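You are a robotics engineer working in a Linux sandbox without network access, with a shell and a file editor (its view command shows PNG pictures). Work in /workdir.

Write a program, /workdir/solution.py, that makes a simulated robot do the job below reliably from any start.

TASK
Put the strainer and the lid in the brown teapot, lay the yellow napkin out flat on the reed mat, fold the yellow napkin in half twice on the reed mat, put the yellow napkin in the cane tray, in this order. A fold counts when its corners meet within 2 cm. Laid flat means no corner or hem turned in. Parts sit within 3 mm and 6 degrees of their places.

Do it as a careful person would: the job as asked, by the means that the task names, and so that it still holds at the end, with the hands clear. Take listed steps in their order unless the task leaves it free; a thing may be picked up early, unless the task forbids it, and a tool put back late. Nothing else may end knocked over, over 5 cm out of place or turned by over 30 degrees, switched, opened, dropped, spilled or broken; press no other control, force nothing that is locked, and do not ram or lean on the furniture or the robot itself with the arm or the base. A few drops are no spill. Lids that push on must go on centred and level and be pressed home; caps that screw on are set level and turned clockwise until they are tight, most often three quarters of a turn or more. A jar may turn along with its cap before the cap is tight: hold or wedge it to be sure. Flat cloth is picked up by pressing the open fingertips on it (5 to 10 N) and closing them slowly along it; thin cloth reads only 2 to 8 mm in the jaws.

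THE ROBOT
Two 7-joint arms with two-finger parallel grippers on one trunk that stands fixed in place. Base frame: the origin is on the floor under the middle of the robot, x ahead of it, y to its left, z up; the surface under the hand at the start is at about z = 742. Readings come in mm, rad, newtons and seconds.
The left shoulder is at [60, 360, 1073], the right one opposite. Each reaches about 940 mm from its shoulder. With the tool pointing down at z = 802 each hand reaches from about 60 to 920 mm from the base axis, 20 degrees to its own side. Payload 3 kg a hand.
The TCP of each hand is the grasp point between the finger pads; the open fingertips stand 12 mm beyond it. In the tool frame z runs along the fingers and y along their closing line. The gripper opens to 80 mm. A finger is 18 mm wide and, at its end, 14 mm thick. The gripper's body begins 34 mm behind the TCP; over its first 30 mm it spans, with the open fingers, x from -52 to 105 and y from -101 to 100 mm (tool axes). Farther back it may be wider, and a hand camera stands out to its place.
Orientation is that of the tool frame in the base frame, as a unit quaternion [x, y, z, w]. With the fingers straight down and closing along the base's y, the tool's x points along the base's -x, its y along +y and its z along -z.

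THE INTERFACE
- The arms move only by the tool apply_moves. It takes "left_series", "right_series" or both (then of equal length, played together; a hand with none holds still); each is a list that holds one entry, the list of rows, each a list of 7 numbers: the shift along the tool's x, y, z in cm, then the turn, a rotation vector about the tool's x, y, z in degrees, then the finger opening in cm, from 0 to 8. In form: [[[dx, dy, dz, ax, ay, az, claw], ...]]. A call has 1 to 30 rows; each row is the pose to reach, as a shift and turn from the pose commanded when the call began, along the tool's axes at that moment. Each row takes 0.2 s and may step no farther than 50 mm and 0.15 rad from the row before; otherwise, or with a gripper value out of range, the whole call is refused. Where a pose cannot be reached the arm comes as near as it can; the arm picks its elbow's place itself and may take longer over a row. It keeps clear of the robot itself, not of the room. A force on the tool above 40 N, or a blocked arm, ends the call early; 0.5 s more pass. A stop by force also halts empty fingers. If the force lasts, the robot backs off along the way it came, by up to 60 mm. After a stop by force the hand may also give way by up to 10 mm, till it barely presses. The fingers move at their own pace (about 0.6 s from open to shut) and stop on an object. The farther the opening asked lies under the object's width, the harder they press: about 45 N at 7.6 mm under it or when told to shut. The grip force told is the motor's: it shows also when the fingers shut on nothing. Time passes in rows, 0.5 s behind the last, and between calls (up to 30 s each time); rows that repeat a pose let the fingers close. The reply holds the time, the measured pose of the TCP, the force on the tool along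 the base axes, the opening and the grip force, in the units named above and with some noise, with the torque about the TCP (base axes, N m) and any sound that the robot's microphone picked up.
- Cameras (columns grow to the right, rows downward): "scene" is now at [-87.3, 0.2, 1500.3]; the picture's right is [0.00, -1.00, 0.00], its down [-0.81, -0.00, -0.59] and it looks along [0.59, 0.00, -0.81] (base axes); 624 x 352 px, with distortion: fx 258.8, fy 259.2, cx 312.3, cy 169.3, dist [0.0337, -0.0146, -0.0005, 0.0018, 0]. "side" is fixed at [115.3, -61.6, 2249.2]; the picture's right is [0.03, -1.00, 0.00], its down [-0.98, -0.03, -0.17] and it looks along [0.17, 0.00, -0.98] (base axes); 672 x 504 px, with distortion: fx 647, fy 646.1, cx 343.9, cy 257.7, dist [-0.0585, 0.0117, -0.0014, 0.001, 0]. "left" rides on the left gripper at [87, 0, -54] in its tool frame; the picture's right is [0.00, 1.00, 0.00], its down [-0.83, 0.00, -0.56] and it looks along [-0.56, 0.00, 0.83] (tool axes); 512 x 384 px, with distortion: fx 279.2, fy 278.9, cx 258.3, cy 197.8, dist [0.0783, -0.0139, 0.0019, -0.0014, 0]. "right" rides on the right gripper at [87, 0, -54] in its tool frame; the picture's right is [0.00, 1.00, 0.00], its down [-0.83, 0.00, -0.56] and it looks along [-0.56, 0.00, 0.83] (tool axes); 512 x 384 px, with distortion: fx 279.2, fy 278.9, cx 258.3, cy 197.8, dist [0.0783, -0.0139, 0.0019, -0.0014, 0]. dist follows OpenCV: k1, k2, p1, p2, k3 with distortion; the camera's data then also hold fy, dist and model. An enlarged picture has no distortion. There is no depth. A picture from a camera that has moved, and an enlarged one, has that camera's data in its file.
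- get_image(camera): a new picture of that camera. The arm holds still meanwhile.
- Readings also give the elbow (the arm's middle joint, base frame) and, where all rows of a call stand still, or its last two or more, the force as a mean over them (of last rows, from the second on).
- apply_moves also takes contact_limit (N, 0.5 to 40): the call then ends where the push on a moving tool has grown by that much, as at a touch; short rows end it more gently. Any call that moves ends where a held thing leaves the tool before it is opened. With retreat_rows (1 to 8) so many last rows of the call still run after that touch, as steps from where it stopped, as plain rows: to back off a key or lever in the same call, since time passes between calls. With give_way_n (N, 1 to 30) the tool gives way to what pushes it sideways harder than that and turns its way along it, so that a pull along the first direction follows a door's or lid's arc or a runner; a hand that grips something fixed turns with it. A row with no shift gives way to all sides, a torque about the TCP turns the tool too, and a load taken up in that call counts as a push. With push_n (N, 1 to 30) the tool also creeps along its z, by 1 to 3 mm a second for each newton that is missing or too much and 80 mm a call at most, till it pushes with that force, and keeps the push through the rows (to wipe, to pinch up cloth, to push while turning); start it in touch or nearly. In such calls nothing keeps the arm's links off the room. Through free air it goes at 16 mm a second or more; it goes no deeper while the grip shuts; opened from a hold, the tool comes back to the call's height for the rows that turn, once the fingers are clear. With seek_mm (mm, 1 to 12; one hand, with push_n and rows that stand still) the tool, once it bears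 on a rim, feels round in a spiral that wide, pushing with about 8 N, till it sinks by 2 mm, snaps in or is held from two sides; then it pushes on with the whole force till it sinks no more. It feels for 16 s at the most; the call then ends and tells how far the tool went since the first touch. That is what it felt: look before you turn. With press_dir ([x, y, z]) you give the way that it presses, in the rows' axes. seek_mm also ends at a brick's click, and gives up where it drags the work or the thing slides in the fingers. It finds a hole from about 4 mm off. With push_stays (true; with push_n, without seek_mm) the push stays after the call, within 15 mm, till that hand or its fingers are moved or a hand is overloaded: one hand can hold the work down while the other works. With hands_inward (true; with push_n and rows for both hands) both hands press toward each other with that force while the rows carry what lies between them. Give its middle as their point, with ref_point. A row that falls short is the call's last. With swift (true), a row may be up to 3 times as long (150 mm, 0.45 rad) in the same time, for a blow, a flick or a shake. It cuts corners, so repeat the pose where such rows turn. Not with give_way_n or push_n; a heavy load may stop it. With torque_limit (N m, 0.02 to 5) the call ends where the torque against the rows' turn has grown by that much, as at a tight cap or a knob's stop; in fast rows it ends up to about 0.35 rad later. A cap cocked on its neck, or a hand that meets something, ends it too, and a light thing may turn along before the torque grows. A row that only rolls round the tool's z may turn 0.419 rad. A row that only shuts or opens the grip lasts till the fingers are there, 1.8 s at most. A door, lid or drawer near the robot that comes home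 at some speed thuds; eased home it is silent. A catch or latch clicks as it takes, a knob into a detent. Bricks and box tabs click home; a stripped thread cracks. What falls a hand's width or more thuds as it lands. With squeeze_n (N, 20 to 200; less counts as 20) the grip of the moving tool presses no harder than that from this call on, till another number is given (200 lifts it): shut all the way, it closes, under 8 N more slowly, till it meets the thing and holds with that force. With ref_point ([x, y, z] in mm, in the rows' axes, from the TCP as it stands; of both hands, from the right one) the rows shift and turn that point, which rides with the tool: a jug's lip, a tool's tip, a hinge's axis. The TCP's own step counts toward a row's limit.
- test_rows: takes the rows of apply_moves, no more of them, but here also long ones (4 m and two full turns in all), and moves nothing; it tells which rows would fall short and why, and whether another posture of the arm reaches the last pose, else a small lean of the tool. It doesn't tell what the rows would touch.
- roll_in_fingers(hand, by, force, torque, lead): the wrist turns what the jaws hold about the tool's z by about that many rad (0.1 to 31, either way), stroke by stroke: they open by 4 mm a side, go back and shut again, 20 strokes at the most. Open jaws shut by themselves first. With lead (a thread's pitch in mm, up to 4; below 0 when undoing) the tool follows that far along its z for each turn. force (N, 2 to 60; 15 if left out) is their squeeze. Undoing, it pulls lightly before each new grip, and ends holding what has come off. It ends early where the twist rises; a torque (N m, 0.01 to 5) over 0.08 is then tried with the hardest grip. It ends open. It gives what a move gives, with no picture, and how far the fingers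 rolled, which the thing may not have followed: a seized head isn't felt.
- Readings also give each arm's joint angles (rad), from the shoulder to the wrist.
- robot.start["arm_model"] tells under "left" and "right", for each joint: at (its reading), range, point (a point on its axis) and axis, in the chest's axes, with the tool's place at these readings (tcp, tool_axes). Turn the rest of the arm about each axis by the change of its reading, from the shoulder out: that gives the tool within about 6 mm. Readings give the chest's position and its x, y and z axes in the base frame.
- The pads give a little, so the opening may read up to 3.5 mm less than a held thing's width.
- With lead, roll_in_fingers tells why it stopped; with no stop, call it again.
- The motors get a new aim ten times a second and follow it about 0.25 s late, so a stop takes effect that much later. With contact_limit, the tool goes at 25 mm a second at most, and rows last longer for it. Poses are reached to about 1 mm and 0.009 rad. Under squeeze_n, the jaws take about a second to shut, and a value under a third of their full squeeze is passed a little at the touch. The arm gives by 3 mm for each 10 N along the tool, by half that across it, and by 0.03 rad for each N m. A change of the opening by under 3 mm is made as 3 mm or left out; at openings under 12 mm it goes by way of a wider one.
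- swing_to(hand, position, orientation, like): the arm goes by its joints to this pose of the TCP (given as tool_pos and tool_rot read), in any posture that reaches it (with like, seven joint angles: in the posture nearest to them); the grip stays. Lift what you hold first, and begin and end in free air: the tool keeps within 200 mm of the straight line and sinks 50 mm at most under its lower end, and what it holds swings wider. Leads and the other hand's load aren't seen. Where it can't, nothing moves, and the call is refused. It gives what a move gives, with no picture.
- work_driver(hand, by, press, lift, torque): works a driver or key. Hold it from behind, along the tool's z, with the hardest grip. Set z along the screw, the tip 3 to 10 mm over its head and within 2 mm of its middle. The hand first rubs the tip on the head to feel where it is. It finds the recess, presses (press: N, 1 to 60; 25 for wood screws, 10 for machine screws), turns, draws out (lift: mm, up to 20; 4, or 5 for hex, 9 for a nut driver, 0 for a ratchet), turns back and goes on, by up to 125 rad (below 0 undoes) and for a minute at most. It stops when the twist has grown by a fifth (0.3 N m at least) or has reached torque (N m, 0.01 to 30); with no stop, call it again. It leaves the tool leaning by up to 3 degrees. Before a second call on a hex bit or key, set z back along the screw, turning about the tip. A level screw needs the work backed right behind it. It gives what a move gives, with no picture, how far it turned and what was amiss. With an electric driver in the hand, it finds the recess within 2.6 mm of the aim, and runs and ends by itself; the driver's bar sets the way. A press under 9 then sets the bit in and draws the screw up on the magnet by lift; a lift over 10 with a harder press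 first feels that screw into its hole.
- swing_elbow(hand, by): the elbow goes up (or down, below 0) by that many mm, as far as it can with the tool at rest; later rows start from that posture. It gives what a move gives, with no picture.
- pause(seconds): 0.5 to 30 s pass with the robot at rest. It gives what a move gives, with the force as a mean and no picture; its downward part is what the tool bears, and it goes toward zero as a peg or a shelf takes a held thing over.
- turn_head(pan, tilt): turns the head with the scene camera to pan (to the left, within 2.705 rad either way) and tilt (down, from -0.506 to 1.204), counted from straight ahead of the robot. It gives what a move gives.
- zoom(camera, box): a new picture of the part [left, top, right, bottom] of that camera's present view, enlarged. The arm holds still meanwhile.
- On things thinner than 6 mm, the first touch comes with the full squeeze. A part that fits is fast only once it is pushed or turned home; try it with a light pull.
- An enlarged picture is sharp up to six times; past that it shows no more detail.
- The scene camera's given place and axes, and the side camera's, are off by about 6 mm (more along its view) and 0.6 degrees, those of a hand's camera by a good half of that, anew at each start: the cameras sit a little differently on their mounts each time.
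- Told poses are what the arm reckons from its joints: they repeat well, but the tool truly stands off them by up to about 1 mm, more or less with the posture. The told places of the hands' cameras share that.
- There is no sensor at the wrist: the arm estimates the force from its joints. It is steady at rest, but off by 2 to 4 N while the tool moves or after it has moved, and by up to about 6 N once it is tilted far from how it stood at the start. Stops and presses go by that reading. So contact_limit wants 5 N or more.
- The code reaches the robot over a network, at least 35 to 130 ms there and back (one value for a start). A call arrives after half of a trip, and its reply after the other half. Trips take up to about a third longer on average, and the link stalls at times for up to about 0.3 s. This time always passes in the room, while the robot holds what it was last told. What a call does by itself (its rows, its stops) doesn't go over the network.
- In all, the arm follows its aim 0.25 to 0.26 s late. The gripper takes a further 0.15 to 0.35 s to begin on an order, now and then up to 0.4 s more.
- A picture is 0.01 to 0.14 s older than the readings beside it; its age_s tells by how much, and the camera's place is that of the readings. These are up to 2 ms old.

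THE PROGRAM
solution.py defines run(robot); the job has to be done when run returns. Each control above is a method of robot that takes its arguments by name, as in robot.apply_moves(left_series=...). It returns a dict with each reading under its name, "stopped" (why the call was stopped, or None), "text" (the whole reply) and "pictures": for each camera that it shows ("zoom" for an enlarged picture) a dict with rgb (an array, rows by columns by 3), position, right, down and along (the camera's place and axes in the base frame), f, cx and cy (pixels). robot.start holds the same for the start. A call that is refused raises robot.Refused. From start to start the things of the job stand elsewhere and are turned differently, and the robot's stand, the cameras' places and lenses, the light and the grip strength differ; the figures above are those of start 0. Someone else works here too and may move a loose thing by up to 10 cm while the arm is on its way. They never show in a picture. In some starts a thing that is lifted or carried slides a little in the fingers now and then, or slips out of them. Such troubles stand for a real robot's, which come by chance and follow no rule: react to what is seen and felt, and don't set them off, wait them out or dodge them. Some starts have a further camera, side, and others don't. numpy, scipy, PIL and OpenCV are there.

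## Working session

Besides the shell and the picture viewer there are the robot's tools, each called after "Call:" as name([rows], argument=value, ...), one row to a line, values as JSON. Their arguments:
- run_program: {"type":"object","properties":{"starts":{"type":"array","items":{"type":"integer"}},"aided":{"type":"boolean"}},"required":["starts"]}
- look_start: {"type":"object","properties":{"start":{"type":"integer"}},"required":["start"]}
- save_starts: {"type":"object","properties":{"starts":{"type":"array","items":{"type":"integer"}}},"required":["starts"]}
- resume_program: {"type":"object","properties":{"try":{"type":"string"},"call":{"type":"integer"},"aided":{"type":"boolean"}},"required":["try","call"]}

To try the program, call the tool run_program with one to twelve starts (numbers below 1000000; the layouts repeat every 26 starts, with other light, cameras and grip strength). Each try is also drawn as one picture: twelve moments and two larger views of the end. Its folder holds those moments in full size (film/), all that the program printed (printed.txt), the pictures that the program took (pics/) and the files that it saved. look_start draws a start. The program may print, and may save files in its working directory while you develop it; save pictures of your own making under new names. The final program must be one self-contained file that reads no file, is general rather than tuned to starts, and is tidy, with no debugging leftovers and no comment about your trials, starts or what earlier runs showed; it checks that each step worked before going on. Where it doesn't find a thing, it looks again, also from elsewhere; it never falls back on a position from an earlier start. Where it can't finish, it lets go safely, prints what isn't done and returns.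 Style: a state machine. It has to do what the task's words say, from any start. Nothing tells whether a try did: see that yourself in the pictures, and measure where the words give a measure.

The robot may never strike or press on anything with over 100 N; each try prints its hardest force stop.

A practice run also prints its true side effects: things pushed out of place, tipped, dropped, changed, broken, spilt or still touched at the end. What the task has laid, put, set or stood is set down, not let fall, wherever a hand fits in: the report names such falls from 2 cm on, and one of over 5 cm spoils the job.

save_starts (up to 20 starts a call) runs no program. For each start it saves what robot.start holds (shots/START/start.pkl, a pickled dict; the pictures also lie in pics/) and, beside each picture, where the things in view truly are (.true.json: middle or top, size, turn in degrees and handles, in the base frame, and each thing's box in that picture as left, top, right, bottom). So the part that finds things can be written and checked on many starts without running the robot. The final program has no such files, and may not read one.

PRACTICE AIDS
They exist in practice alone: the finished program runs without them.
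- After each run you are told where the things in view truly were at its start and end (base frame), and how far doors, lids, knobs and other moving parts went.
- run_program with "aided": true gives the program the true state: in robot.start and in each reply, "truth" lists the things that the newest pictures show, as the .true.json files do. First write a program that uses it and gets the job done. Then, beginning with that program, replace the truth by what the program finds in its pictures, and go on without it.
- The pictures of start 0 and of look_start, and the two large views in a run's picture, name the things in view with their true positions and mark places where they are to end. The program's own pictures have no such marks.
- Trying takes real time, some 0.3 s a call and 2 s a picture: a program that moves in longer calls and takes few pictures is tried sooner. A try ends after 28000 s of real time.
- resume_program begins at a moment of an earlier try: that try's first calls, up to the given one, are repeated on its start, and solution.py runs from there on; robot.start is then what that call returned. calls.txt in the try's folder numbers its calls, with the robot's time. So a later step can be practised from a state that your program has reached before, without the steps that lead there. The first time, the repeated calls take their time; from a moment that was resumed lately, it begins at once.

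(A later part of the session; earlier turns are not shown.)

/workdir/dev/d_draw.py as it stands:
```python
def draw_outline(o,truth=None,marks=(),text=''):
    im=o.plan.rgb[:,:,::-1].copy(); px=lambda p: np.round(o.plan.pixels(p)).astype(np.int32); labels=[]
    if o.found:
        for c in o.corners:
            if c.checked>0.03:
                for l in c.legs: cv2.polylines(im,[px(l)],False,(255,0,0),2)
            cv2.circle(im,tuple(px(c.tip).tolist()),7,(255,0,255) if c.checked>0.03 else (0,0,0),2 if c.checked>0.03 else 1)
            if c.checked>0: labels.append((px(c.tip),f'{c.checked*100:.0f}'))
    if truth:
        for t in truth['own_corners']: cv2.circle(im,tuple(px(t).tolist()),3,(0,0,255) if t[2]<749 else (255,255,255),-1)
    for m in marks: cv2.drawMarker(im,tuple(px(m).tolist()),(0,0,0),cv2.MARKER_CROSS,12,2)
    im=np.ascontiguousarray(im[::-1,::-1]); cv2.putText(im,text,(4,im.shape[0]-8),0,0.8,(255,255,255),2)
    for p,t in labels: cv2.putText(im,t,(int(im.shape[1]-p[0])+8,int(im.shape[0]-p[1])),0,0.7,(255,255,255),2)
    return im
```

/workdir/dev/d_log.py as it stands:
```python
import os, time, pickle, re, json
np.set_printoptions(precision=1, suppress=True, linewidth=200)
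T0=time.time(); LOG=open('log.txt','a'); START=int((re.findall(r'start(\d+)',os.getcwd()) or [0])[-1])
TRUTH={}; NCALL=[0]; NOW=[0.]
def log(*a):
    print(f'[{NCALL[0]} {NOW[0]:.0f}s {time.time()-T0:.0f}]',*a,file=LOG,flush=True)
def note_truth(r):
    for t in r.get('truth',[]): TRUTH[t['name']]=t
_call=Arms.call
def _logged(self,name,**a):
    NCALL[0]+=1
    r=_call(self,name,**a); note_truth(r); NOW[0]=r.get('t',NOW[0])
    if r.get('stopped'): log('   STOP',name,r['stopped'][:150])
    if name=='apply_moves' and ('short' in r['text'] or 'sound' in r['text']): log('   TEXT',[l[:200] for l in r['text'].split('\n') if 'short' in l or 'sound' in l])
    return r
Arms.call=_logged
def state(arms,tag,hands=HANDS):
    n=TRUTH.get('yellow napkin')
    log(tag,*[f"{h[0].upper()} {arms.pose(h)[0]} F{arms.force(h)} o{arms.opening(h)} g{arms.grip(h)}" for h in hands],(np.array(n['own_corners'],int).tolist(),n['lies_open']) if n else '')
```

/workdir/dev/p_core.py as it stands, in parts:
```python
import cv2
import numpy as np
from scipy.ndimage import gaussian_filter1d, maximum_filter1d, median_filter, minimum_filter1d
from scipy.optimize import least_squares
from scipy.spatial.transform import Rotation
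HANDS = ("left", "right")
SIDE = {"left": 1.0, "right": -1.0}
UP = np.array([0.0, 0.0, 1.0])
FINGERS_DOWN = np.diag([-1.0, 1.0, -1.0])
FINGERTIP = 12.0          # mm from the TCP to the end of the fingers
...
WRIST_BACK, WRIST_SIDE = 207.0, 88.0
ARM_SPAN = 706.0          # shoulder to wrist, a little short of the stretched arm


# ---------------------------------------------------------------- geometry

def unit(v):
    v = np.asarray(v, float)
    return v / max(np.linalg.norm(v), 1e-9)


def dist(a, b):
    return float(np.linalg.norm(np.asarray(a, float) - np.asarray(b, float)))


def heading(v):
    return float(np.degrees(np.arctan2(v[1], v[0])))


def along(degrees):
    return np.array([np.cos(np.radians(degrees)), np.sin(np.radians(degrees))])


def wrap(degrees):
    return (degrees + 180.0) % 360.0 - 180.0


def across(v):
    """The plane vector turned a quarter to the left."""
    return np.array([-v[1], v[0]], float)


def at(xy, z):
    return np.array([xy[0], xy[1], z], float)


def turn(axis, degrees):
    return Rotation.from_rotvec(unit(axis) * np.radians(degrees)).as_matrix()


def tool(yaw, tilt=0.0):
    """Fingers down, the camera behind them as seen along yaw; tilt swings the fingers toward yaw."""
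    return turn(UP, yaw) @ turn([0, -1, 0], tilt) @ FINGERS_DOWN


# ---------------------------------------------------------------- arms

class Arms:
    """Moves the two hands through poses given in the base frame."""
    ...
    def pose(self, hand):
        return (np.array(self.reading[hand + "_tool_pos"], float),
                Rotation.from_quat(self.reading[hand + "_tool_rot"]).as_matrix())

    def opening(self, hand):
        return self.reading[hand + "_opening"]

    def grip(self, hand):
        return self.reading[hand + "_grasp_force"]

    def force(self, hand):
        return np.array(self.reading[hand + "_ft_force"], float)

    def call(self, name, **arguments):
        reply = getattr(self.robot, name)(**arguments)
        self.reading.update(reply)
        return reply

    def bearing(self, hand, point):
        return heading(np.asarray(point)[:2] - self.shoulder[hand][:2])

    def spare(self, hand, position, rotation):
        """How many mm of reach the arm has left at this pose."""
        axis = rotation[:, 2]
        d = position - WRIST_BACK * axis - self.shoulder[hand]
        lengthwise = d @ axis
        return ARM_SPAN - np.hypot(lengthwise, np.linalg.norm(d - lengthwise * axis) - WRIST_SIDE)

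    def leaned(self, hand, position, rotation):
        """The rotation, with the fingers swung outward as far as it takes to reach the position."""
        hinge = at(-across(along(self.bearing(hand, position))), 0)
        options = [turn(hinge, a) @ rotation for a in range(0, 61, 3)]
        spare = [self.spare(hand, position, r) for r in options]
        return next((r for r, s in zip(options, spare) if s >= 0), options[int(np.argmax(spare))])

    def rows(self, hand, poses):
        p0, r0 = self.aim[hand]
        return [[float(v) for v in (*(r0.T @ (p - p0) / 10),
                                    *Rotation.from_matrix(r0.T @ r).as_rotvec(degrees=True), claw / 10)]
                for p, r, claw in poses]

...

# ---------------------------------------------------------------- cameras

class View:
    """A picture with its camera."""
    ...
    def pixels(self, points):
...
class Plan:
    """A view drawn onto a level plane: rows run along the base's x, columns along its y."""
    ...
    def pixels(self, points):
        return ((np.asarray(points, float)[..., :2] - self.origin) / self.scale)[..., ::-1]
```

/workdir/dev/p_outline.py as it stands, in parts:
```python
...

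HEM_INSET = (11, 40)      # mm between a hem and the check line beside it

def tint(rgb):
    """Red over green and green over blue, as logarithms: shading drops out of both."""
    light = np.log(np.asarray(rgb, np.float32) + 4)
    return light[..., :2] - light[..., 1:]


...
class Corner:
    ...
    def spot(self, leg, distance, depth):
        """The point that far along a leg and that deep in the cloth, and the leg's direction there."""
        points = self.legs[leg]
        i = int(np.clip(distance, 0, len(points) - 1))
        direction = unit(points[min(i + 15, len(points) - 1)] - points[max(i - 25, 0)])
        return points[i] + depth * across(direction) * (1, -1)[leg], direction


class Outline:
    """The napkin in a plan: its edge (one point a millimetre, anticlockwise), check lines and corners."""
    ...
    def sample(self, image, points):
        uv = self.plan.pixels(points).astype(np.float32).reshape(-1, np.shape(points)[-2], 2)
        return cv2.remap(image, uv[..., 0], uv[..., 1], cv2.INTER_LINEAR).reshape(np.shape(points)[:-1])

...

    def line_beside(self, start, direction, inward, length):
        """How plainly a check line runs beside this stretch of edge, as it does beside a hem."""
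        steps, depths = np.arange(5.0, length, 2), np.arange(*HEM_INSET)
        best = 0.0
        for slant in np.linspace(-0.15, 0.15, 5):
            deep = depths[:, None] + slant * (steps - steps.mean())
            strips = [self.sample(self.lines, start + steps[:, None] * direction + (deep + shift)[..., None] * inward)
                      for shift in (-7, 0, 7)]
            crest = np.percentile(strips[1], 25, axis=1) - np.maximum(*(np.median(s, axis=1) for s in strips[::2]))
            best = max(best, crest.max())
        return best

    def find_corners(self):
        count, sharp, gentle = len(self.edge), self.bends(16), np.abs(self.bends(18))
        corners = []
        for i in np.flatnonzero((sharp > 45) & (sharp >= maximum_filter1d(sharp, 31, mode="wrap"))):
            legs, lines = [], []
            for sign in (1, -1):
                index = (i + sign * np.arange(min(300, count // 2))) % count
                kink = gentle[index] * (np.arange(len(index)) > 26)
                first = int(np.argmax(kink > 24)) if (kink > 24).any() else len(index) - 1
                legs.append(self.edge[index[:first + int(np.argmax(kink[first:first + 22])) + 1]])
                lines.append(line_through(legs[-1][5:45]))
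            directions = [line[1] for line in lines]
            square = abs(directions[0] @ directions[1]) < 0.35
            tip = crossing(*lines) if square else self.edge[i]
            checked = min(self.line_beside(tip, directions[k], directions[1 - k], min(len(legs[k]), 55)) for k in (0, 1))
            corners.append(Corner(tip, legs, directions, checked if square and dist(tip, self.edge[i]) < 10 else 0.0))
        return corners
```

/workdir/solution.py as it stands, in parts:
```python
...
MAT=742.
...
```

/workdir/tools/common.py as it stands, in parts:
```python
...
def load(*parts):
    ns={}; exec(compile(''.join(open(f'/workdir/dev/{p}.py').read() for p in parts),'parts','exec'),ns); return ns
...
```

```bash
cd /workdir; python - <<'EOF'
import re
s=open('dev/p_core.py').read()
s=s.replace('''import cv2
import numpy as np
from scipy.ndimage import gaussian_filter1d, maximum_filter1d, median_filter, minimum_filter1d
''','''from collections import namedtuple

import cv2
import numpy as np
from scipy.ndimage import gaussian_filter1d, maximum_filter1d
''')
s=s.replace('''ARM_SPAN = 706.0          # shoulder to wrist, a little short of the stretched arm
''','''ARM_SPAN = 706.0          # shoulder to wrist, a little short of the stretched arm
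WRIST_TURN = 152.0        # degrees that the wrist rolls either way from its middle

# A stop on a hand's way. None keeps a value; step is the length of a row in mm.
To = namedtuple("To", "position rotation claw step", defaults=(None, None, None, 45.0))
''')
s=s.replace('''# ---------------------------------------------------------------- arms
''','''def yaw_of(rotation):
    q = Rotation.from_matrix(rotation @ FINGERS_DOWN).as_quat()
    return wrap(2 * np.degrees(np.arctan2(q[2], q[3])))


# ---------------------------------------------------------------- arms
''')
a=s.index('    def rows(self'); b=s.index('# ---------------------------------------------------------------- cameras')
s=s[:a]+'''    def roll(self, hand, position, yaw):
        """How far the wrist is rolled from the middle of its range."""
        return wrap(yaw - self.bearing(hand, position) + 45 * SIDE[hand])

    def rows(self, hand, poses):
        p0, r0 = self.aim[hand]
        return [[float(v) for v in (*(r0.T @ (p - p0) / 10),
                                    *Rotation.from_matrix(r0.T @ r).as_rotvec(degrees=True), claw / 10)]
                for p, r, claw in poses]

    def unwound(self, hand, position, rotation):
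        """A pose as six numbers that blend without taking the wrist through its end stop."""
        yaw = yaw_of(rotation)
        lean = Rotation.from_matrix(turn(UP, -yaw) @ rotation @ FINGERS_DOWN).as_rotvec(degrees=True)
        yaw = self.roll(hand, position, yaw) + self.bearing(hand, position) - 45 * SIDE[hand]
        return np.r_[position, yaw, lean[:2]]

    def trace(self, ways):
        """Cuts the ways of the hands into rows of equal number."""
        now = {h: To(*self.aim[h], self.claw[h]) for h in ways}
        poses = {h: [] for h in ways}
        for k in range(max(map(len, ways.values()))):
            ends, count = {}, 1
            for h, way in ways.items():
                goal = To(*(old if new is None else new for old, new in zip(now[h], way[min(k, len(way) - 1)])))
                ends[h] = self.unwound(h, *now[h][:2]), self.unwound(h, *goal[:2])
                change = ends[h][1] - ends[h][0]
                count = max(count, int(np.ceil(np.linalg.norm(change[:3]) / goal.step)),
                            int(np.ceil((abs(change[3]) + np.linalg.norm(change[4:])) / 8.4)))
                now[h] = goal
            for h in ways:
                for v in np.linspace(*ends[h], count + 1)[1:]:
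                    lean = Rotation.from_rotvec([v[4], v[5], 0], degrees=True).as_matrix()
                    poses[h].append((v[:3], turn(UP, v[3]) @ lean @ FINGERS_DOWN, now[h].claw))
        return poses

    def move(self, ways, rest=0, **options):
        """Plays the ways together. True if every hand got to the end of its way."""
        poses = {h: p + p[-1:] * rest for h, p in self.trace(ways).items()}
        for first in range(0, len(next(iter(poses.values()))), 30):
            part = {h: p[first:first + 30] for h, p in poses.items()}
            reply = self.call("apply_moves", **{h + "_series": [self.rows(h, p)] for h, p in part.items()}, **options)
            arrived = not reply["stopped"]
            for h, p in part.items():
                position, rotation, self.claw[h] = p[-1]
                off = dist(self.pose(h)[0], position) > 8 or \\
                    Rotation.from_matrix(rotation.T @ self.pose(h)[1]).magnitude() > 0.06
                if "push_n" in options or reply["stopped"] or off:
                    self.aim[h] = self.pose(h)
                    arrived &= "push_n" in options or not off
                else:
                    self.aim[h] = (position, rotation)
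            if not arrived:
                return False
        return True

    def shifted(self, hand, by):
        return self.aim[hand][0] + np.asarray(by, float)

    def raised(self, hand, z):
        """Straight above the hand, no lower than z."""
        return at(self.aim[hand][0], max(self.aim[hand][0][2], z))


'''+s[b:]
open('dev/p_core.py','w').write(s)
s=open('dev/p_outline.py').read()
s=s.replace('HEM_INSET = (11, 40) ','HEM_INSET = (17, 41) ')
a=s.index('    def line_beside'); b=s.index('    def find_corners')
s=s[:a]+'''    def line_beside(self, start, direction, inward, length):
        """How plainly a check line runs beside this stretch of edge, as it does beside a hem."""
        steps, depths = np.arange(5.0, length, 2), np.arange(10, 46)
        best, inset = 0.0, 0
        for slant in np.linspace(-0.12, 0.12, 5):
            deep = depths[:, None] + slant * (steps - steps.mean())
            strips = [self.sample(self.lines, start + steps[:, None] * direction + (deep + shift)[..., None] * inward)
                      for shift in (-7, 0, 7)]
            crest = np.percentile(strips[1], 25, axis=1) - np.maximum(*(np.median(s, axis=1) for s in strips[::2]))
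            if crest.max() > best:
                best, inset = crest.max(), depths[crest.argmax()]
        return best * np.interp(abs(inset - HEM_INSET), (5, 12), (1, 0))

'''+s[b:]
s=s.replace("HEM_INSET = (17, 41)      #","HEM_INSET = 28.0          #")
open('dev/p_outline.py','w').write(s)
EOF
grep -n HEM_INSET dev/p_outline.py
cat > dev/e5.py <<'EOF'
TABLE=740.; MAT=742.
class Job:
    def __init__(s,robot):
        note_truth(robot.start); s.arms=Arms(robot); s.mat=np.array(TRUTH['reed mat']['top'][:2])
        s.place=np.clip([560,0],s.mat-55,s.mat+55); s.c=np.array(TRUTH['yellow napkin']['centre'][:2]); s.head=None; s.n=0
        s.rng=np.random.default_rng(START)
    def surf(s,q): return MAT if (abs(q-s.mat)<228).all() else TABLE
    def look(s,c,half=230):
        arms=s.arms
        hand='left' if c[1]>-60 else 'right'; other='right' if hand=='left' else 'left'
        R=tool(0,-24); cam=at([np.clip(c[0]+10,380,680),c[1]],1170); p=cam-R@[87,0,-54]
        arms.move({hand:[To(arms.raised(hand,830)),To(p,R,80)],
              other:[To(arms.raised(other,830)),To(at([480,c[1]+SIDE[other]*420],1000),tool(-SIDE[other]*45),80)]})
        uv=s.peek(hand).pixels([at(c+half*np.array(k),MAT) for k in((1,1),(1,-1),(-1,1),(-1,-1))])
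        lo=np.maximum(uv.min(0),0); hi=np.minimum(uv.max(0),[512,384])
        z=View(arms.call('zoom',camera=hand,box=[int(x) for x in (*lo,*hi)])['pictures']['zoom'])
        pm=Plan(z,s.mat,np.array([205,205]),MAT,4.); g=tint(pm.rgb[pm.seen]); g=g[(g[:,1]<0.4)&(abs(g[:,0]-.03)<.2)&(g[:,1]>0)]
        if len(g)>100: s.white=np.median(g,0)
        pl=Plan(z,c,half+40,MAT+1); pl.seen[:,:max(0,int(s.mat[1]-236-pl.origin[1]))]=False
        o=Outline(pl,s.white)
        pickle.dump(dict(view=z.__dict__,truth=TRUTH['yellow napkin'],c=c,mat=TRUTH['reed mat'],white=s.white),open(f'look{NCALL[0]:03d}.pkl','wb'))
        return o
    def peek(s,hand):
        v=View(s.arms.robot.start['pictures'][hand]); p,R=s.arms.pose(hand)
        v.position=p+R@[87,0,-54]; v.axes=np.array([[0,1,0],[-.83,0,-.56],[-.56,0,.83]])@R.T
        return v
    def tilt_for(s,h,q,yaw,first=0):
        opts=sorted(range(-40,21,2),key=lambda t:abs(t-first)); sp=[s.arms.spare(h,at(q,755),tool(yaw,t)) for t in opts]
        return next((t for t,x in zip(opts,sp) if x>=0),opts[int(np.argmax(sp))])
    def touch(s,q,tilt): return s.surf(q)+1.5+FINGERTIP*np.cos(np.radians(tilt))+9*abs(np.sin(np.radians(tilt)))
    def pinch(s,grips,var):
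        arms=s.arms; Z={h:s.touch(g[0],g[2]) for h,g in grips.items()}; t0=NOW[0]
        if not arms.move({h:[To(at(q,Z[h]+90),tool(yaw,tilt),w),To(at(q,Z[h]+25)),To(at(q,Z[h]+4),step=11)] for h,(q,yaw,tilt,w) in grips.items()}):
            state(arms,'approach failed',grips); return False
        t1=NOW[0]
        if var==1:
            arms.move({h:[To()] for h in grips},rest=2,push_n=6); a=[(round(arms.pose(h)[0][2]-Z[h],1),arms.force(h)[2]) for h in grips]
            arms.move({h:[To(claw=0)] for h in grips},push_n=6)
        else:
            arms.move({h:[To(at(g[0],Z[h]-2),step=3)] for h,g in grips.items()}); a=[(round(arms.pose(h)[0][2]-Z[h],1),arms.force(h)[2]) for h in grips]
            if var==2:
                arms.move({h:[To(claw=13)] for h in grips}); arms.move({h:[To(at(g[0],arms.pose(h)[0][2]+1))] for h,g in grips.items()})
            arms.move({h:[To(claw=0)] for h in grips})
        t2=NOW[0]
        arms.move({h:[To(arms.shifted(h,UP*4)),To(arms.shifted(h,UP*40),step=20)] for h in grips})
        log(f'PINCH var{var} took {t2-t1:.1f}',[(float(x),float(y)) for x,y in a],[(arms.opening(h),arms.grip(h)) for h in grips])
        return all(arms.opening(h)>0.8 for h in grips)
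    def drop(s,hs): s.arms.move({h:[To(claw=45)] for h in hs})
    def one(s,o):
        arms=s.arms; true=[c for c in o.corners if c.checked>0.04 and (s.head is None or dist(c.tip,s.head)>80)]
        ref=o.middle if s.head is None else s.head
        if true: c=max(true,key=lambda c:c.checked*1000+dist(c.tip,ref)*.3); C,d=c.tip,c.inward
        else:
            C=o.edge[np.argmax(np.linalg.norm(o.edge-ref,axis=1))]; d=unit(o.edge[np.linalg.norm(o.edge-C,axis=1)<35].mean(0)-C)
        kind=int(s.rng.integers(2)); q=C+d*(22 if kind==0 else 26)
        x=min(s.place[0],570); y0=max(s.mat[1]-130,-190); swing=wrap(-90-heading(d))
        opts=[(heading(d)+90*kind+k,-90+90*kind+k) for k in (0,180)]
        yaw,end=min(opts,key=lambda y:max(abs(arms.roll('left',q,y[0])),abs(arms.roll('left',[x,y0],y[1])),abs(arms.roll('left',[x,y0+430],y[1]))))
        s.did=f'one{kind} '+('corner' if true else 'tip'); log(s.did,q,round(yaw),end); s.marks=[q]; yield
        if not s.pinch({'left':(q,yaw,s.tilt_for('left',q,yaw),48)},int(s.rng.integers(3))): s.drop(['left']); return
        way=[at(q,950),at([x,y0],1150),at([x,y0+110],1080),at([x,y0+260],900),at([x,y0+370],790),at([x,y0+430],763)]
        W=[To(p,arms.leaned('left',p,tool(yaw if k==0 else end))) for k,p in enumerate(way)]
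        ok=arms.move({'left':W[:2],'right':[To(at([400,-520],1050),tool(0))]},rest=2) and arms.move({'left':W[2:]}); state(arms,f'laid {ok}',['left'])
        s.drop(['left']); s.c=np.array([x,y0+230]); s.head=np.array([x,y0+440])
    def two(s,c,leg):
        arms=s.arms; L=len(c.legs[leg]); full=L>250; kind=('NHD'[(START+s.n)%3] if full else 'N'); s.n+=full
        inset,depth,w={'N':(13,16,44),'H':(32,12,56),'D':(19,19,48)}[kind]
        ends=[c.spot(leg,inset,depth),c.spot(leg,L-(inset if full else 10),depth)]
        qs=[e[0] for e in ends]; body=across(unit(qs[1]-qs[0]))*(1,-1)[leg]
        cost=lambda a,b: max(dist(a,arms.shoulder['left'][:2]),dist(b,arms.shoulder['right'][:2]))-1.5*(a[1]-b[1])
        if cost(*qs)>cost(*qs[::-1]): qs=qs[::-1]
        hd=heading(qs[0]-qs[1]); span=dist(*qs); far=np.sign(body@along(hd-90)); first=int(np.interp(span,(90,190),(20,0)))//2*2 if kind=='N' else 0
        grips={}; off={}
        xe=s.place[0]-far*(145-depth); tail=s.place[0]+far*145; endp={h:np.array([xe,s.place[1]+SIDE[h]*span/2]) for h in HANDS}
        for h,q in zip(HANDS,qs):
            base={'N':-90*SIDE[h],'H':0,'D':-45*SIDE[h]*-far}[kind]
            off[h]=base if kind=='N' else min((base,base+180),key=lambda b:max(abs(arms.roll(h,q,hd-90+b)),abs(arms.roll(h,endp[h],b))))
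            grips[h]=(q,hd-90+off[h],s.tilt_for(h,q,hd-90+off[h],first),w)
        rel=int(s.rng.integers(1,3)) if full else 0
        s.did=f'two{kind}{rel} L{L}'; log(s.did,qs,round(hd),round(span),'far',far,[(round(g[1]),g[2]) for g in grips.values()]); s.marks=qs; yield
        if not s.pinch(grips,int(s.rng.integers(3))): s.drop(HANDS); return
        if kind!='N': span-=2
        H=290 if full else 350; m0=(qs[0]+qs[1])/2; y=s.place[1]; x0=np.clip(tail+far*90,300,830)
        way=[(at(m0,MAT+180),hd),(at([x0,y],MAT+H+10),90),(at([x0-far*110,y],MAT+H-50),90),(at([xe+far*130,y],MAT+110),90),(at([xe+far*45,y],MAT+32),90)]
        W={}
        for h in HANDS:
            W[h]=[]
            for p,a in way:
                q=p+SIDE[h]*at(along(a),0)*span/2; W[h].append(To(q,arms.leaned(h,q,tool(a-90+off[h],first)),step=45 if len(W[h])<2 else 35))
            endp[h]=np.array([xe,y+SIDE[h]*span/2]); t=s.tilt_for(h,endp[h],off[h],first); grips[h]=(endp[h],s.touch(endp[h],t))
            W[h].append(To(at(endp[h],grips[h][1]+2.5),tool(off[h],t),step=15))
        ok=arms.move({h:w[:2] for h,w in W.items()},rest=2); state(arms,f'hang {ok}')
        if full: cv2.imwrite(f'hang{NCALL[0]:03d}.png',arms.call('zoom',camera='scene',box=[160,30,464,260])['pictures']['zoom']['rgb'][:,:,::-1])
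        ok=arms.move({h:w[2:] for h,w in W.items()}); state(arms,f'laid {ok}')
        out={h:{'N':np.array([-far,0]),'H':np.array([0,SIDE[h]]),'D':unit([-far,SIDE[h]])}[kind] for h in HANDS}
        if rel==0 or not ok: s.drop(HANDS)
        elif rel==1:
            arms.move({h:[To(claw=30)] for h in HANDS})
            arms.move({h:[To(at(g[0],g[1]+1)),To(at(g[0]+55*out[h],g[1]+1),step=12)] for h,g in grips.items()})
        else:
            arms.move({h:[To(at(g[0],g[1]-0.5),step=2)] for h,g in grips.items()}); state(arms,'pressed')
            arms.move({h:[To(claw=30)] for h in HANDS})
            arms.move({h:[To(at(g[0]+55*out[h],g[1]),step=12)] for h,g in grips.items()})
        s.c=s.place.copy(); s.head=None
def run(robot):
    j=Job(robot); j.did='start'; j.white=np.array([0.02,0.2]); twos=0
    for it in range(14):
        o=j.look(j.c)
        if o.found and not o.whole: o=j.look(o.middle)
        if not o.found: o=j.look(np.array(TRUTH['yellow napkin']['centre'][:2]))
        T=TRUTH['yellow napkin']; j.c=o.middle
        cands=[(len(c.legs[k])+60*any(e.checked>0.04 and dist(e.tip,c.legs[k][-1])<15 for e in o.corners)+c.checked*100,c,k) for c in o.corners if c.checked>0.05 for k in (0,1) if len(c.legs[k])>112]
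        log('RESULT',j.did,'area',round(o.area/841),'open',T['lies_open'],'legs',[(len(c.legs[0]),len(c.legs[1])) for c in o.corners if c.checked>0.05],np.array(T['own_corners'],int).tolist())
        prev=j.did; twos=0 if o.area>62000 else twos
        act=j.two(*max(cands,key=lambda x:x[0])[1:]) if cands and it>0 and twos<3 else j.one(o)
        next(act); twos=twos+1 if j.did.startswith('two') else 0
        cv2.imwrite(f'plan{it:02d}.png',draw_outline(o,T,j.marks,f"{prev} {T['lies_open']}"))
        if NOW[0]>215: break
        next(act,None)
EOF
cd dev; cat p_core.py p_outline.py d_log.py d_draw.py e5.py > ../solution.py; cd ..
cat > tools/fake.py <<'EOF'
# a kinematic stand-in for the robot: catches coding slips before a real run
import sys,pickle,glob,json,os,numpy as np
from scipy.spatial.transform import Rotation
class Refused(Exception): pass
class Fake:
    Refused=Refused
    def __init__(s,start,looks):
        s.start=pickle.load(open(f'/workdir/shots/{start}/start.pkl','rb')); T={}
        for f in glob.glob(f'/workdir/shots/{start}/pics/*.true.json'):
            d=json.load(open(f))
            for t in (d if isinstance(d,list) else d.get('things',d)): T[t['name']]=t
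        s.start['truth']=list(T.values()); s.r={k:v for k,v in s.start.items() if k!='pictures'}; s.looks=looks; s.k=0
    def out(s,**k): return {**s.r,'stopped':None,'text':'',**k}
    def apply_moves(s,left_series=None,right_series=None,**o):
        for h,ser in (('left',left_series),('right',right_series)):
            if not ser: continue
            rows=np.array(ser[0]); assert len(rows)<=30; prev=np.zeros(7)
            for r in rows:
                assert np.linalg.norm(r[:3]-prev[:3])<=5.0*(3 if o.get('swift') else 1),('step',r,prev); assert 0<=r[6]<=8
                assert (Rotation.from_rotvec(prev[3:6],degrees=True).inv()*Rotation.from_rotvec(r[3:6],degrees=True)).magnitude()<=0.15*(3 if o.get('swift') else 1),('turn',r,prev); prev=r
            R=Rotation.from_quat(s.r[h+'_tool_rot']); s.r[h+'_tool_pos']=(np.array(s.r[h+'_tool_pos'])+R.apply(r[:3]*10)).tolist()
            s.r[h+'_tool_rot']=(R*Rotation.from_rotvec(r[3:6],degrees=True)).as_quat().tolist(); s.r[h+'_opening']=max(r[6]*10,2.0)
        s.r['t']=s.r['t']+0.2*len(rows)+0.6
        return s.out()
    def pause(s,seconds): return s.out()
    def get_image(s,camera): return s.out(pictures=s.start['pictures'])
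    def zoom(s,camera,box):
        if camera!='scene': s.k+=1
        v=pickle.load(open(s.looks[s.k%len(s.looks)],'rb'))['view']
        return s.out(pictures={'zoom':dict(rgb=v['rgb'],position=v['position'],right=v['axes'][0],down=v['axes'][1],along=v['axes'][2],f=v['focal'][0],cx=v['centre'][0],cy=v['centre'][1])})
if __name__=='__main__':
    st=int(sys.argv[1]); looks=sorted(glob.glob(sys.argv[2])); os.makedirs(f'/tmp/fake_start{st}',exist_ok=True); os.chdir(f'/tmp/fake_start{st}'); open('log.txt','w')
    ns={}; exec(compile(open('/workdir/solution.py').read(),'solution.py','exec'),ns); ns['run'](Fake(st,looks))
EOF
python tools/fake.py 9 '/workdir/runs/006_start9/look*.pkl'; cut -c1-170 /tmp/fake_start9/log.txt | grep -v -e hang -e laid -e PINCH | head -30
```

```text
5:HEM_INSET = 28.0          # mm between a hem and the check line beside it
93:        return best * np.interp(abs(inset - HEM_INSET), (5, 12), (1, 0))
[4 4s 0] RESULT start area 61 open 0.23 legs [(73, 273)] [[429, 308, 741], [483, 249, 741], [607, 260, 757], [477, 340, 777]]
[4 4s 0] one0 corner [619.2 -40.8] 143 -90
[16 30s 0] RESULT one0 corner area 66 open 0.23 legs [(174, 278)] [[429, 308, 741], [483, 249, 741], [607, 260, 757], [477, 340, 777]]
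[16 30s 0] twoN2 L278 [array([380.2, -91. ]), array([626.3, -82.6])] -178 246 far 1.0 [(-358, 0), (-178, 0)]
[24 47s 0] pressed L [431.  108.1 755. ] F[0. 0. 0.] o2.0 g0.0 R [ 431.  -138.1  755. ] F[0. 0. 0.] o2.0 g0.0 ([[429, 308, 741], [483, 249, 741], [607, 260, 757], [477, 3
[28 53s 0] RESULT twoN2 L278 area 70 open 0.23 legs [] [[429, 308, 741], [483, 249, 741], [607, 260, 757], [477, 340, 777]]
[28 53s 0] one0 tip [ 554.7 -147.1] 119 -90
[40 81s 0] RESULT one0 tip area 37 open 0.23 legs [] [[429, 308, 741], [483, 249, 741], [607, 260, 757], [477, 340, 777]]
[40 81s 0] one1 tip [473.2  32.9] 332 180
[51 105s 1] RESULT one1 tip area 61 open 0.23 legs [(73, 272)] [[429, 308, 741], [483, 249, 741], [607, 260, 757], [477, 340, 777]]
[51 105s 1] twoH2 L272 [array([399.4, -60.3]), array([602.3, -48.7])] -177 203 far 1.0 [(-87, 0), (-267, 0)]
[61 123s 1] pressed L [427.   85.6 755. ] F[0. 0. 0.] o2.0 g0.0 R [ 427.  -115.6  755. ] F[0. 0. 0.] o2.0 g0.0 ([[429, 308, 741], [483, 249, 741], [607, 260, 757], [477, 
[65 132s 1] RESULT twoH2 L272 area 66 open 0.23 legs [(174, 278)] [[429, 308, 741], [483, 249, 741], [607, 260, 757], [477, 340, 777]]
[65 132s 1] twoD2 L278 [array([386.4, -89. ]), array([620.5, -80.2])] -178 234 far 1.0 [(-43, 0), (-313, 0)]
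[75 149s 1] pressed L [434.  101.1 755. ] F[0. 0. 0.] o2.0 g0.0 R [ 434.  -131.1  755. ] F[0. 0. 0.] o2.0 g0.0 ([[429, 308, 741], [483, 249, 741], [607, 260, 757], [477, 
[79 156s 1] RESULT twoD2 L278 area 70 open 0.23 legs [] [[429, 308, 741], [483, 249, 741], [607, 260, 757], [477, 340, 777]]
[79 156s 1] one1 tip [ 552.8 -143.6] 209 0
[92 181s 1] RESULT one1 tip area 37 open 0.23 legs [] [[429, 308, 741], [483, 249, 741], [607, 260, 757], [477, 340, 777]]
[92 181s 1] one1 tip [473.2  32.9] 332 180
[103 206s 1] RESULT one1 tip area 61 open 0.23 legs [(73, 272)] [[429, 308, 741], [483, 249, 741], [607, 260, 757], [477, 340, 777]]
[103 206s 1] twoN1 L272 [array([380.7, -56. ]), array([619. , -41.6])] -177 239 far 1.0 [(-357, 0), (-177, 0)]
[114 229s 1] RESULT twoN1 L272 area 66 open 0.23 legs [(174, 278)] [[429, 308, 741], [483, 249, 741], [607, 260, 757], [477, 340, 777]]
[114 229s 1] twoH2 L278 [array([398.6, -96. ]), array([609.1, -87.1])] -178 211 far 1.0 [(-88, 0), (-268, 0)]
```

```bash
cd /workdir; python - <<'EOF'
s=open('dev/e5.py').read()
s=s.replace("'H':(32,12,56)","'H':(25,12,56)")
s=s.replace("""base={'N':-90*SIDE[h],'H':0,'D':-45*SIDE[h]*-far}[kind]
            off[h]=base if kind=='N' else""","""base={'N':-90*SIDE[h],'H':0,'D':-SIDE[h]*(90+45*far)}[kind]
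            off[h]=base if kind!='H' else""")
s=s.replace("hd=heading(qs[0]-qs[1]); span","hd=90+wrap(heading(qs[0]-qs[1])-90); span")
s=s.replace("""        W={}
""","""        k=int(abs(hd-90)/8.2)+1; k=max(k,int(dist(way[0][0],way[1][0])/45)+1); way=[(way[0][0]+(way[1][0]-way[0][0])*f,hd+(90-hd)*f) for f in np.linspace(0,1,k+1)]+way[2:]; k+=1
        W={}
""")
s=s.replace("step=45 if len(W[h])<2 else 35","step=49.5 if len(W[h])<k else 35").replace("{h:w[:2] for h,w in W.items()}","{h:w[:k] for h,w in W.items()}").replace("{h:w[2:] for h,w in W.items()}","{h:w[k:] for h,w in W.items()}")
open('dev/e5.py','w').write(s)
EOF
cd dev; cat p_core.py p_outline.py d_log.py d_draw.py e5.py > ../solution.py; cd ..; python tools/fake.py 9 '/workdir/runs/006_start9/look*.pkl'; cut -c1-130 /tmp/fake_start9/log.txt | grep -v -e hang -e laid -e PINCH | head -5
```

```text
[4 4s 0] RESULT start area 61 open 0.23 legs [(73, 273)] [[429, 308, 741], [483, 249, 741], [607, 260, 757], [477, 340, 777]]
[4 4s 0] one0 corner [619.2 -40.8] 143 -90
[16 30s 0] RESULT one0 corner area 66 open 0.23 legs [(174, 278)] [[429, 308, 741], [483, 249, 741], [607, 260, 757], [477, 340, 7
[16 30s 0] twoN2 L278 [array([380.2, -91. ]), array([626.3, -82.6])] 182 246 far 1.0 [(2, 0), (182, 0)]
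[24 47s 0] pressed L [431.  108.1 755. ] F[0. 0. 0.] o2.0 g0.0 R [ 431.  -138.1  755. ] F[0. 0. 0.] o2.0 g0.0 ([[429, 308, 741], [
```

Call:
run_program(starts=[0,1,2,3,4,5,7,9,10,11,13,19], aided=true)

```text
start 0: the program ran to its end; ended at 232 s after 100 calls; force stops 0; side effects: none; picture: runs/008_start0/film.png
truly, at the start (base frame, mm): teapot strainer middle [595.0, 253.0, 768.0], turned -26.0 degrees; brown teapot lid middle [694.0, 322.0, 756.0], turned -24.0 degrees; yellow napkin middle [403.0, 375.0, 759.0], its own corners [[319.0, 367.0, 741.0], [335.0, 291.0, 741.0], [491.0, 331.0, 741.0], [369.0, 393.0, 760.0]], 21% lying open; reed mat top [465.0, -20.0, 742.0], turned 0.0 degrees; tea tray top [447.0, -370.0, 745.0], turned -90.0 degrees; brown teapot middle [570.0, -370.0, 785.0], turned -90.0 degrees; cane tray middle [447.0, -370.0, 751.0], turned -90.0 degrees
truly, at the end (base frame, mm): teapot strainer middle [597.0, 253.0, 768.0], turned -26.0 degrees; brown teapot lid middle [694.0, 322.0, 756.0], turned -24.0 degrees; yellow napkin middle [482.0, 35.0, 744.0], its own corners [[375.0, 146.0, 744.0], [340.0, -102.0, 743.0], [623.0, -103.0, 764.0], [627.0, 171.0, 743.0]], 94% lying open; reed mat top [465.0, -20.0, 742.0], turned 0.0 degrees; tea tray top [447.0, -370.0, 745.0], turned -90.0 degrees; brown teapot middle [570.0, -370.0, 785.0], turned -90.0 degrees; cane tray middle [447.0, -370.0, 751.0], turned -90.0 degrees

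start 1: the program ran to its end; ended at 218 s after 91 calls; force stops 0; side effects: none; picture: runs/008_start1/film.png
truly, at the start (base frame, mm): teapot strainer middle [743.0, 131.0, 768.0], turned 114.0 degrees; brown teapot lid middle [642.0, 342.0, 756.0], turned 41.0 degrees; yellow napkin middle [364.0, 312.0, 758.0], its own corners [[295.0, 344.0, 741.0], [331.0, 262.0, 741.0], [465.0, 257.0, 747.0], [418.0, 421.0, 742.0]], 27% lying open; reed mat top [465.0, -20.0, 742.0], turned 0.0 degrees; tea tray top [447.0, -370.0, 745.0], turned -90.0 degrees; brown teapot middle [570.0, -370.0, 785.0], turned -90.0 degrees; cane tray middle [447.0, -370.0, 751.0], turned -90.0 degrees
truly, at the end (base frame, mm): teapot strainer middle [768.0, 136.0, 768.0], turned 119.0 degrees; brown teapot lid middle [642.0, 342.0, 756.0], turned 41.0 degrees; yellow napkin middle [463.0, -2.0, 744.0], its own corners [[604.0, -141.0, 748.0], [563.0, 92.0, 743.0], [336.0, 139.0, 743.0], [326.0, -136.0, 749.0]], 93% lying open; reed mat top [465.0, -20.0, 742.0], turned 0.0 degrees; tea tray top [447.0, -370.0, 745.0], turned -90.0 degrees; brown teapot middle [570.0, -370.0, 785.0], turned -90.0 degrees; cane tray middle [447.0, -370.0, 751.0], turned -90.0 degrees

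start 2: the program ran to its end; ended at 228 s after 91 calls; force stops 1, the hardest at 40 N; side effects: none; picture: runs/008_start2/film.png
truly, at the start (base frame, mm): teapot strainer middle [825.0, 313.0, 768.0], turned -67.0 degrees; brown teapot lid middle [873.0, 181.0, 756.0], turned 48.0 degrees; yellow napkin middle [636.0, 244.0, 759.0], its own corners [[555.0, 237.0, 741.0], [596.0, 149.0, 741.0], [758.0, 221.0, 741.0], [583.0, 259.0, 760.0]], 23% lying open; reed mat top [715.0, -120.0, 742.0], turned 0.0 degrees; tea tray top [697.0, -470.0, 745.0], turned -90.0 degrees; small oil dish middle [762.0, 950.0, 751.0], turned -90.0 degrees
truly, at the end (base frame, mm): teapot strainer middle [825.0, 313.0, 768.0], turned -67.0 degrees; brown teapot lid middle [873.0, 181.0, 756.0], turned 48.0 degrees; yellow napkin middle [583.0, 69.0, 751.0], its own corners [[542.0, -73.0, 757.0], [616.0, 53.0, 742.0], [585.0, 255.0, 741.0], [545.0, 24.0, 758.0]], 37% lying open; reed mat top [715.0, -120.0, 742.0], turned 0.0 degrees; tea tray top [697.0, -470.0, 745.0], turned -90.0 degrees; cane tray middle [697.0, -470.0, 751.0], turned -90.0 degrees; brown teapot middle [820.0, -470.0, 785.0], turned -90.0 degrees

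start 3: the program ran to its end; ended at 222 s after 91 calls; force stops 0; side effects: none; picture: runs/008_start3/film.png
truly, at the start (base frame, mm): teapot strainer middle [745.0, 172.0, 768.0], turned 36.0 degrees; brown teapot lid middle [713.0, 301.0, 756.0], turned 14.0 degrees; yellow napkin middle [530.0, 237.0, 762.0], its own corners [[446.0, 222.0, 744.0], [519.0, 162.0, 741.0], [651.0, 236.0, 741.0], [490.0, 254.0, 777.0]], 23% lying open; reed mat top [615.0, -120.0, 742.0], turned 0.0 degrees; tea tray top [597.0, -470.0, 745.0], turned -90.0 degrees; brown teapot middle [720.0, -470.0, 785.0], turned -90.0 degrees; cane tray middle [597.0, -470.0, 751.0], turned -90.0 degrees
truly, at the end (base frame, mm): teapot strainer middle [745.0, 172.0, 768.0], turned 36.0 degrees; brown teapot lid middle [713.0, 301.0, 756.0], turned 14.0 degrees; yellow napkin middle [554.0, 65.0, 752.0], its own corners [[490.0, -122.0, 744.0], [588.0, 55.0, 743.0], [560.0, 259.0, 762.0], [559.0, 38.0, 745.0]], 38% lying open; reed mat top [615.0, -120.0, 742.0], turned 0.0 degrees; tea tray top [597.0, -470.0, 745.0], turned -90.0 degrees; cane tray middle [597.0, -470.0, 751.0], turned -90.0 degrees; brown teapot middle [720.0, -470.0, 785.0], turned -90.0 degrees

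start 4: the program ran to its end; ended at 216 s after 82 calls; force stops 1, the hardest at 40 N; side effects: none; picture: runs/008_start4/film.png
truly, at the start (base frame, mm): teapot strainer middle [833.0, 142.0, 768.0], turned -125.0 degrees; brown teapot lid middle [658.0, 359.0, 756.0], turned 4.0 degrees; yellow napkin middle [462.0, 347.0, 756.0], its own corners [[361.0, 366.0, 741.0], [413.0, 297.0, 741.0], [560.0, 298.0, 741.0], [485.0, 425.0, 747.0]], 27% lying open; reed mat top [515.0, -20.0, 742.0], turned 0.0 degrees; tea tray top [497.0, -370.0, 745.0], turned -90.0 degrees
truly, at the end (base frame, mm): teapot strainer middle [833.0, 142.0, 768.0], turned -125.0 degrees; brown teapot lid middle [658.0, 359.0, 756.0], turned 4.0 degrees; yellow napkin middle [547.0, 119.0, 749.0], its own corners [[473.0, -66.0, 747.0], [621.0, 75.0, 743.0], [554.0, 305.0, 749.0], [491.0, 75.0, 743.0]], 41% lying open; reed mat top [515.0, -20.0, 742.0], turned 0.0 degrees; tea tray top [497.0, -370.0, 745.0], turned -90.0 degrees; cane tray middle [497.0, -370.0, 751.0], turned -90.0 degrees; brown teapot middle [620.0, -370.0, 785.0], turned -90.0 degrees

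start 5: the program ran to its end; ended at 242 s after 89 calls; force stops 0; side effects: none; picture: runs/008_start5/film.png
truly, at the start (base frame, mm): teapot strainer middle [739.0, 324.0, 768.0], turned 4.0 degrees; brown teapot lid middle [672.0, 449.0, 756.0], turned 21.0 degrees; yellow napkin middle [452.0, 451.0, 761.0], its own corners [[372.0, 447.0, 749.0], [439.0, 372.0, 741.0], [556.0, 428.0, 741.0], [403.0, 488.0, 764.0]], 21% lying open; reed mat top [515.0, 80.0, 742.0], turned 0.0 degrees; tea tray top [497.0, -270.0, 745.0], turned -90.0 degrees; brown teapot middle [620.0, -270.0, 785.0], turned -90.0 degrees; cane tray middle [497.0, -270.0, 751.0], turned -90.0 degrees
truly, at the end (base frame, mm): teapot strainer middle [739.0, 324.0, 768.0], turned 4.0 degrees; brown teapot lid middle [672.0, 449.0, 756.0], turned 21.0 degrees; yellow napkin middle [552.0, 200.0, 751.0], its own corners [[572.0, 39.0, 752.0], [533.0, 203.0, 743.0], [570.0, 398.0, 755.0], [531.0, 203.0, 743.0]], 31% lying open; reed mat top [515.0, 80.0, 742.0], turned 0.0 degrees; tea tray top [497.0, -270.0, 745.0], turned -90.0 degrees; cane tray middle [497.0, -270.0, 751.0], turned -90.0 degrees; brown teapot middle [620.0, -270.0, 785.0], turned -90.0 degrees

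start 7: the program ran to its end; ended at 237 s after 92 calls; force stops 1, the hardest at 40 N; side effects: none; picture: runs/008_start7/film.png
truly, at the start (base frame, mm): teapot strainer middle [672.0, 234.0, 768.0], turned -63.0 degrees; brown teapot lid middle [681.0, 424.0, 756.0], turned 13.0 degrees; yellow napkin middle [468.0, 339.0, 760.0], its own corners [[391.0, 335.0, 741.0], [465.0, 270.0, 741.0], [586.0, 335.0, 741.0], [418.0, 376.0, 759.0]], 22% lying open; reed mat top [565.0, -20.0, 742.0], turned 0.0 degrees; tea tray top [547.0, -370.0, 745.0], turned -90.0 degrees
truly, at the end (base frame, mm): teapot strainer middle [669.0, 331.0, 768.0], turned -62.0 degrees; brown teapot lid middle [681.0, 424.0, 756.0], turned 13.0 degrees; yellow napkin middle [597.0, 131.0, 753.0], its own corners [[567.0, -49.0, 743.0], [583.0, 87.0, 750.0], [557.0, 309.0, 751.0], [568.0, 85.0, 746.0]], 31% lying open; reed mat top [565.0, -20.0, 742.0], turned 0.0 degrees; tea tray top [547.0, -370.0, 745.0], turned -90.0 degrees; cane tray middle [547.0, -370.0, 751.0], turned -90.0 degrees; brown teapot middle [670.0, -370.0, 785.0], turned -90.0 degrees

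start 9: the program ran to its end; ended at 240 s after 93 calls; force stops 1, the hardest at 57 N; side effects: none; picture: runs/008_start9/film.png
truly, at the start (base frame, mm): teapot strainer middle [791.0, 246.0, 768.0], turned -126.0 degrees; brown teapot lid middle [676.0, 387.0, 756.0], turned 84.0 degrees; yellow napkin middle [511.0, 308.0, 761.0], its own corners [[429.0, 308.0, 741.0], [483.0, 249.0, 741.0], [607.0, 260.0, 757.0], [477.0, 340.0, 777.0]], 23% lying open; reed mat top [565.0, -70.0, 742.0], turned 0.0 degrees; tea tray top [547.0, -420.0, 745.0], turned -90.0 degrees
truly, at the end (base frame, mm): teapot strainer middle [791.0, 246.0, 768.0], turned -126.0 degrees; brown teapot lid middle [676.0, 387.0, 756.0], turned 84.0 degrees; yellow napkin middle [550.0, -163.0, 754.0], its own corners [[564.0, -193.0, 748.0], [478.0, -35.0, 744.0], [541.0, -121.0, 748.0], [598.0, -268.0, 746.0]], 37% lying open; reed mat top [565.0, -70.0, 742.0], turned 0.0 degrees; tea tray top [547.0, -420.0, 745.0], turned -90.0 degrees; brown teapot middle [670.0, -420.0, 785.0], turned -90.0 degrees; cane tray middle [547.0, -420.0, 751.0], turned -90.0 degrees

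start 10: the program ran to its end; ended at 236 s after 100 calls; force stops 0; side effects: none; picture: runs/008_start10/film.png
truly, at the start (base frame, mm): teapot strainer middle [781.0, 136.0, 768.0], turned -49.0 degrees; brown teapot lid middle [664.0, 358.0, 756.0], turned -110.0 degrees; yellow napkin middle [449.0, 343.0, 753.0], its own corners [[361.0, 374.0, 741.0], [368.0, 289.0, 741.0], [568.0, 335.0, 741.0], [421.0, 388.0, 777.0]], 29% lying open; reed mat top [515.0, 30.0, 742.0], turned 0.0 degrees; tea tray top [497.0, -320.0, 745.0], turned -90.0 degrees; brown teapot middle [620.0, -320.0, 785.0], turned -90.0 degrees; cane tray middle [497.0, -320.0, 751.0], turned -90.0 degrees
truly, at the end (base frame, mm): teapot strainer middle [849.0, 135.0, 768.0], turned -49.0 degrees; brown teapot lid middle [664.0, 358.0, 756.0], turned -110.0 degrees; yellow napkin middle [520.0, 7.0, 744.0], its own corners [[379.0, -141.0, 749.0], [646.0, -109.0, 767.0], [660.0, 163.0, 744.0], [376.0, 141.0, 743.0]], 95% lying open; reed mat top [515.0, 30.0, 742.0], turned 0.0 degrees; tea tray top [497.0, -320.0, 745.0], turned -90.0 degrees; cane tray middle [497.0, -320.0, 751.0], turned -90.0 degrees; brown teapot middle [620.0, -320.0, 785.0], turned -90.0 degrees

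start 11: the program ran to its end; ended at 220 s after 93 calls; force stops 0; side effects: none; picture: runs/008_start11/film.png
truly, at the start (base frame, mm): teapot strainer middle [730.0, 142.0, 768.0], turned -138.0 degrees; brown teapot lid middle [897.0, 165.0, 756.0], turned -134.0 degrees; yellow napkin middle [552.0, 264.0, 760.0], its own corners [[460.0, 298.0, 741.0], [471.0, 221.0, 741.0], [663.0, 229.0, 741.0], [519.0, 305.0, 763.0]], 23% lying open; reed mat top [615.0, -120.0, 742.0], turned 0.0 degrees; tea tray top [597.0, -470.0, 745.0], turned -90.0 degrees; cane tray middle [597.0, -470.0, 751.0], turned -90.0 degrees; brown teapot middle [720.0, -470.0, 785.0], turned -90.0 degrees
truly, at the end (base frame, mm): teapot strainer middle [730.0, 142.0, 768.0], turned -138.0 degrees; brown teapot lid middle [897.0, 165.0, 756.0], turned -134.0 degrees; yellow napkin middle [582.0, -39.0, 748.0], its own corners [[711.0, -168.0, 754.0], [716.0, -4.0, 742.0], [482.0, 29.0, 754.0], [447.0, -164.0, 744.0]], 69% lying open; reed mat top [615.0, -120.0, 742.0], turned 0.0 degrees; tea tray top [597.0, -470.0, 745.0], turned -90.0 degrees

start 13: the program ran to its end; ended at 228 s after 92 calls; force stops 0; side effects: none; picture: runs/008_start13/film.png
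truly, at the start (base frame, mm): teapot strainer middle [784.0, 21.0, 768.0], turned 58.0 degrees; brown teapot lid middle [871.0, 86.0, 756.0], turned -89.0 degrees; yellow napkin middle [630.0, 91.0, 761.0], its own corners [[549.0, 79.0, 744.0], [629.0, 21.0, 741.0], [742.0, 91.0, 741.0], [584.0, 123.0, 755.0]], 21% lying open; reed mat top [665.0, -270.0, 742.0], turned 0.0 degrees; tea tray top [647.0, -620.0, 745.0], turned -90.0 degrees; cane tray middle [647.0, -620.0, 751.0], turned -90.0 degrees; brown teapot middle [770.0, -620.0, 785.0], turned -90.0 degrees
truly, at the end (base frame, mm): teapot strainer middle [784.0, 31.0, 768.0], turned 71.0 degrees; brown teapot lid middle [871.0, 86.0, 756.0], turned -89.0 degrees; yellow napkin middle [558.0, -200.0, 743.0], its own corners [[705.0, -338.0, 750.0], [682.0, -50.0, 743.0], [416.0, -64.0, 736.0], [434.0, -344.0, 741.0]], 96% lying open; reed mat top [665.0, -270.0, 742.0], turned 0.0 degrees; tea tray top [647.0, -620.0, 745.0], turned -90.0 degrees

start 19: the program ran to its end; ended at 224 s after 90 calls; force stops 1, the hardest at 40 N; side effects: none; picture: runs/008_start19/film.png
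truly, at the start (base frame, mm): teapot strainer middle [642.0, 240.0, 768.0], turned 169.0 degrees; brown teapot lid middle [660.0, 365.0, 756.0], turned 9.0 degrees; yellow napkin middle [391.0, 274.0, 759.0], its own corners [[310.0, 309.0, 741.0], [348.0, 226.0, 741.0], [507.0, 197.0, 741.0], [362.0, 329.0, 777.0]], 27% lying open; reed mat top [465.0, -70.0, 742.0], turned 0.0 degrees; tea tray top [447.0, -420.0, 745.0], turned -90.0 degrees; brown teapot middle [570.0, -420.0, 785.0], turned -90.0 degrees
truly, at the end (base frame, mm): teapot strainer middle [642.0, 241.0, 768.0], turned 169.0 degrees; brown teapot lid middle [660.0, 365.0, 756.0], turned 9.0 degrees; yellow napkin middle [588.0, -20.0, 744.0], its own corners [[438.0, -168.0, 743.0], [713.0, -138.0, 747.0], [721.0, 123.0, 745.0], [474.0, 98.0, 747.0]], 92% lying open; reed mat top [465.0, -70.0, 742.0], turned 0.0 degrees; tea tray top [447.0, -420.0, 745.0], turned -90.0 degrees; brown teapot middle [570.0, -420.0, 785.0], turned -90.0 degrees; cane tray middle [447.0, -420.0, 751.0], turned -90.0 degrees
```

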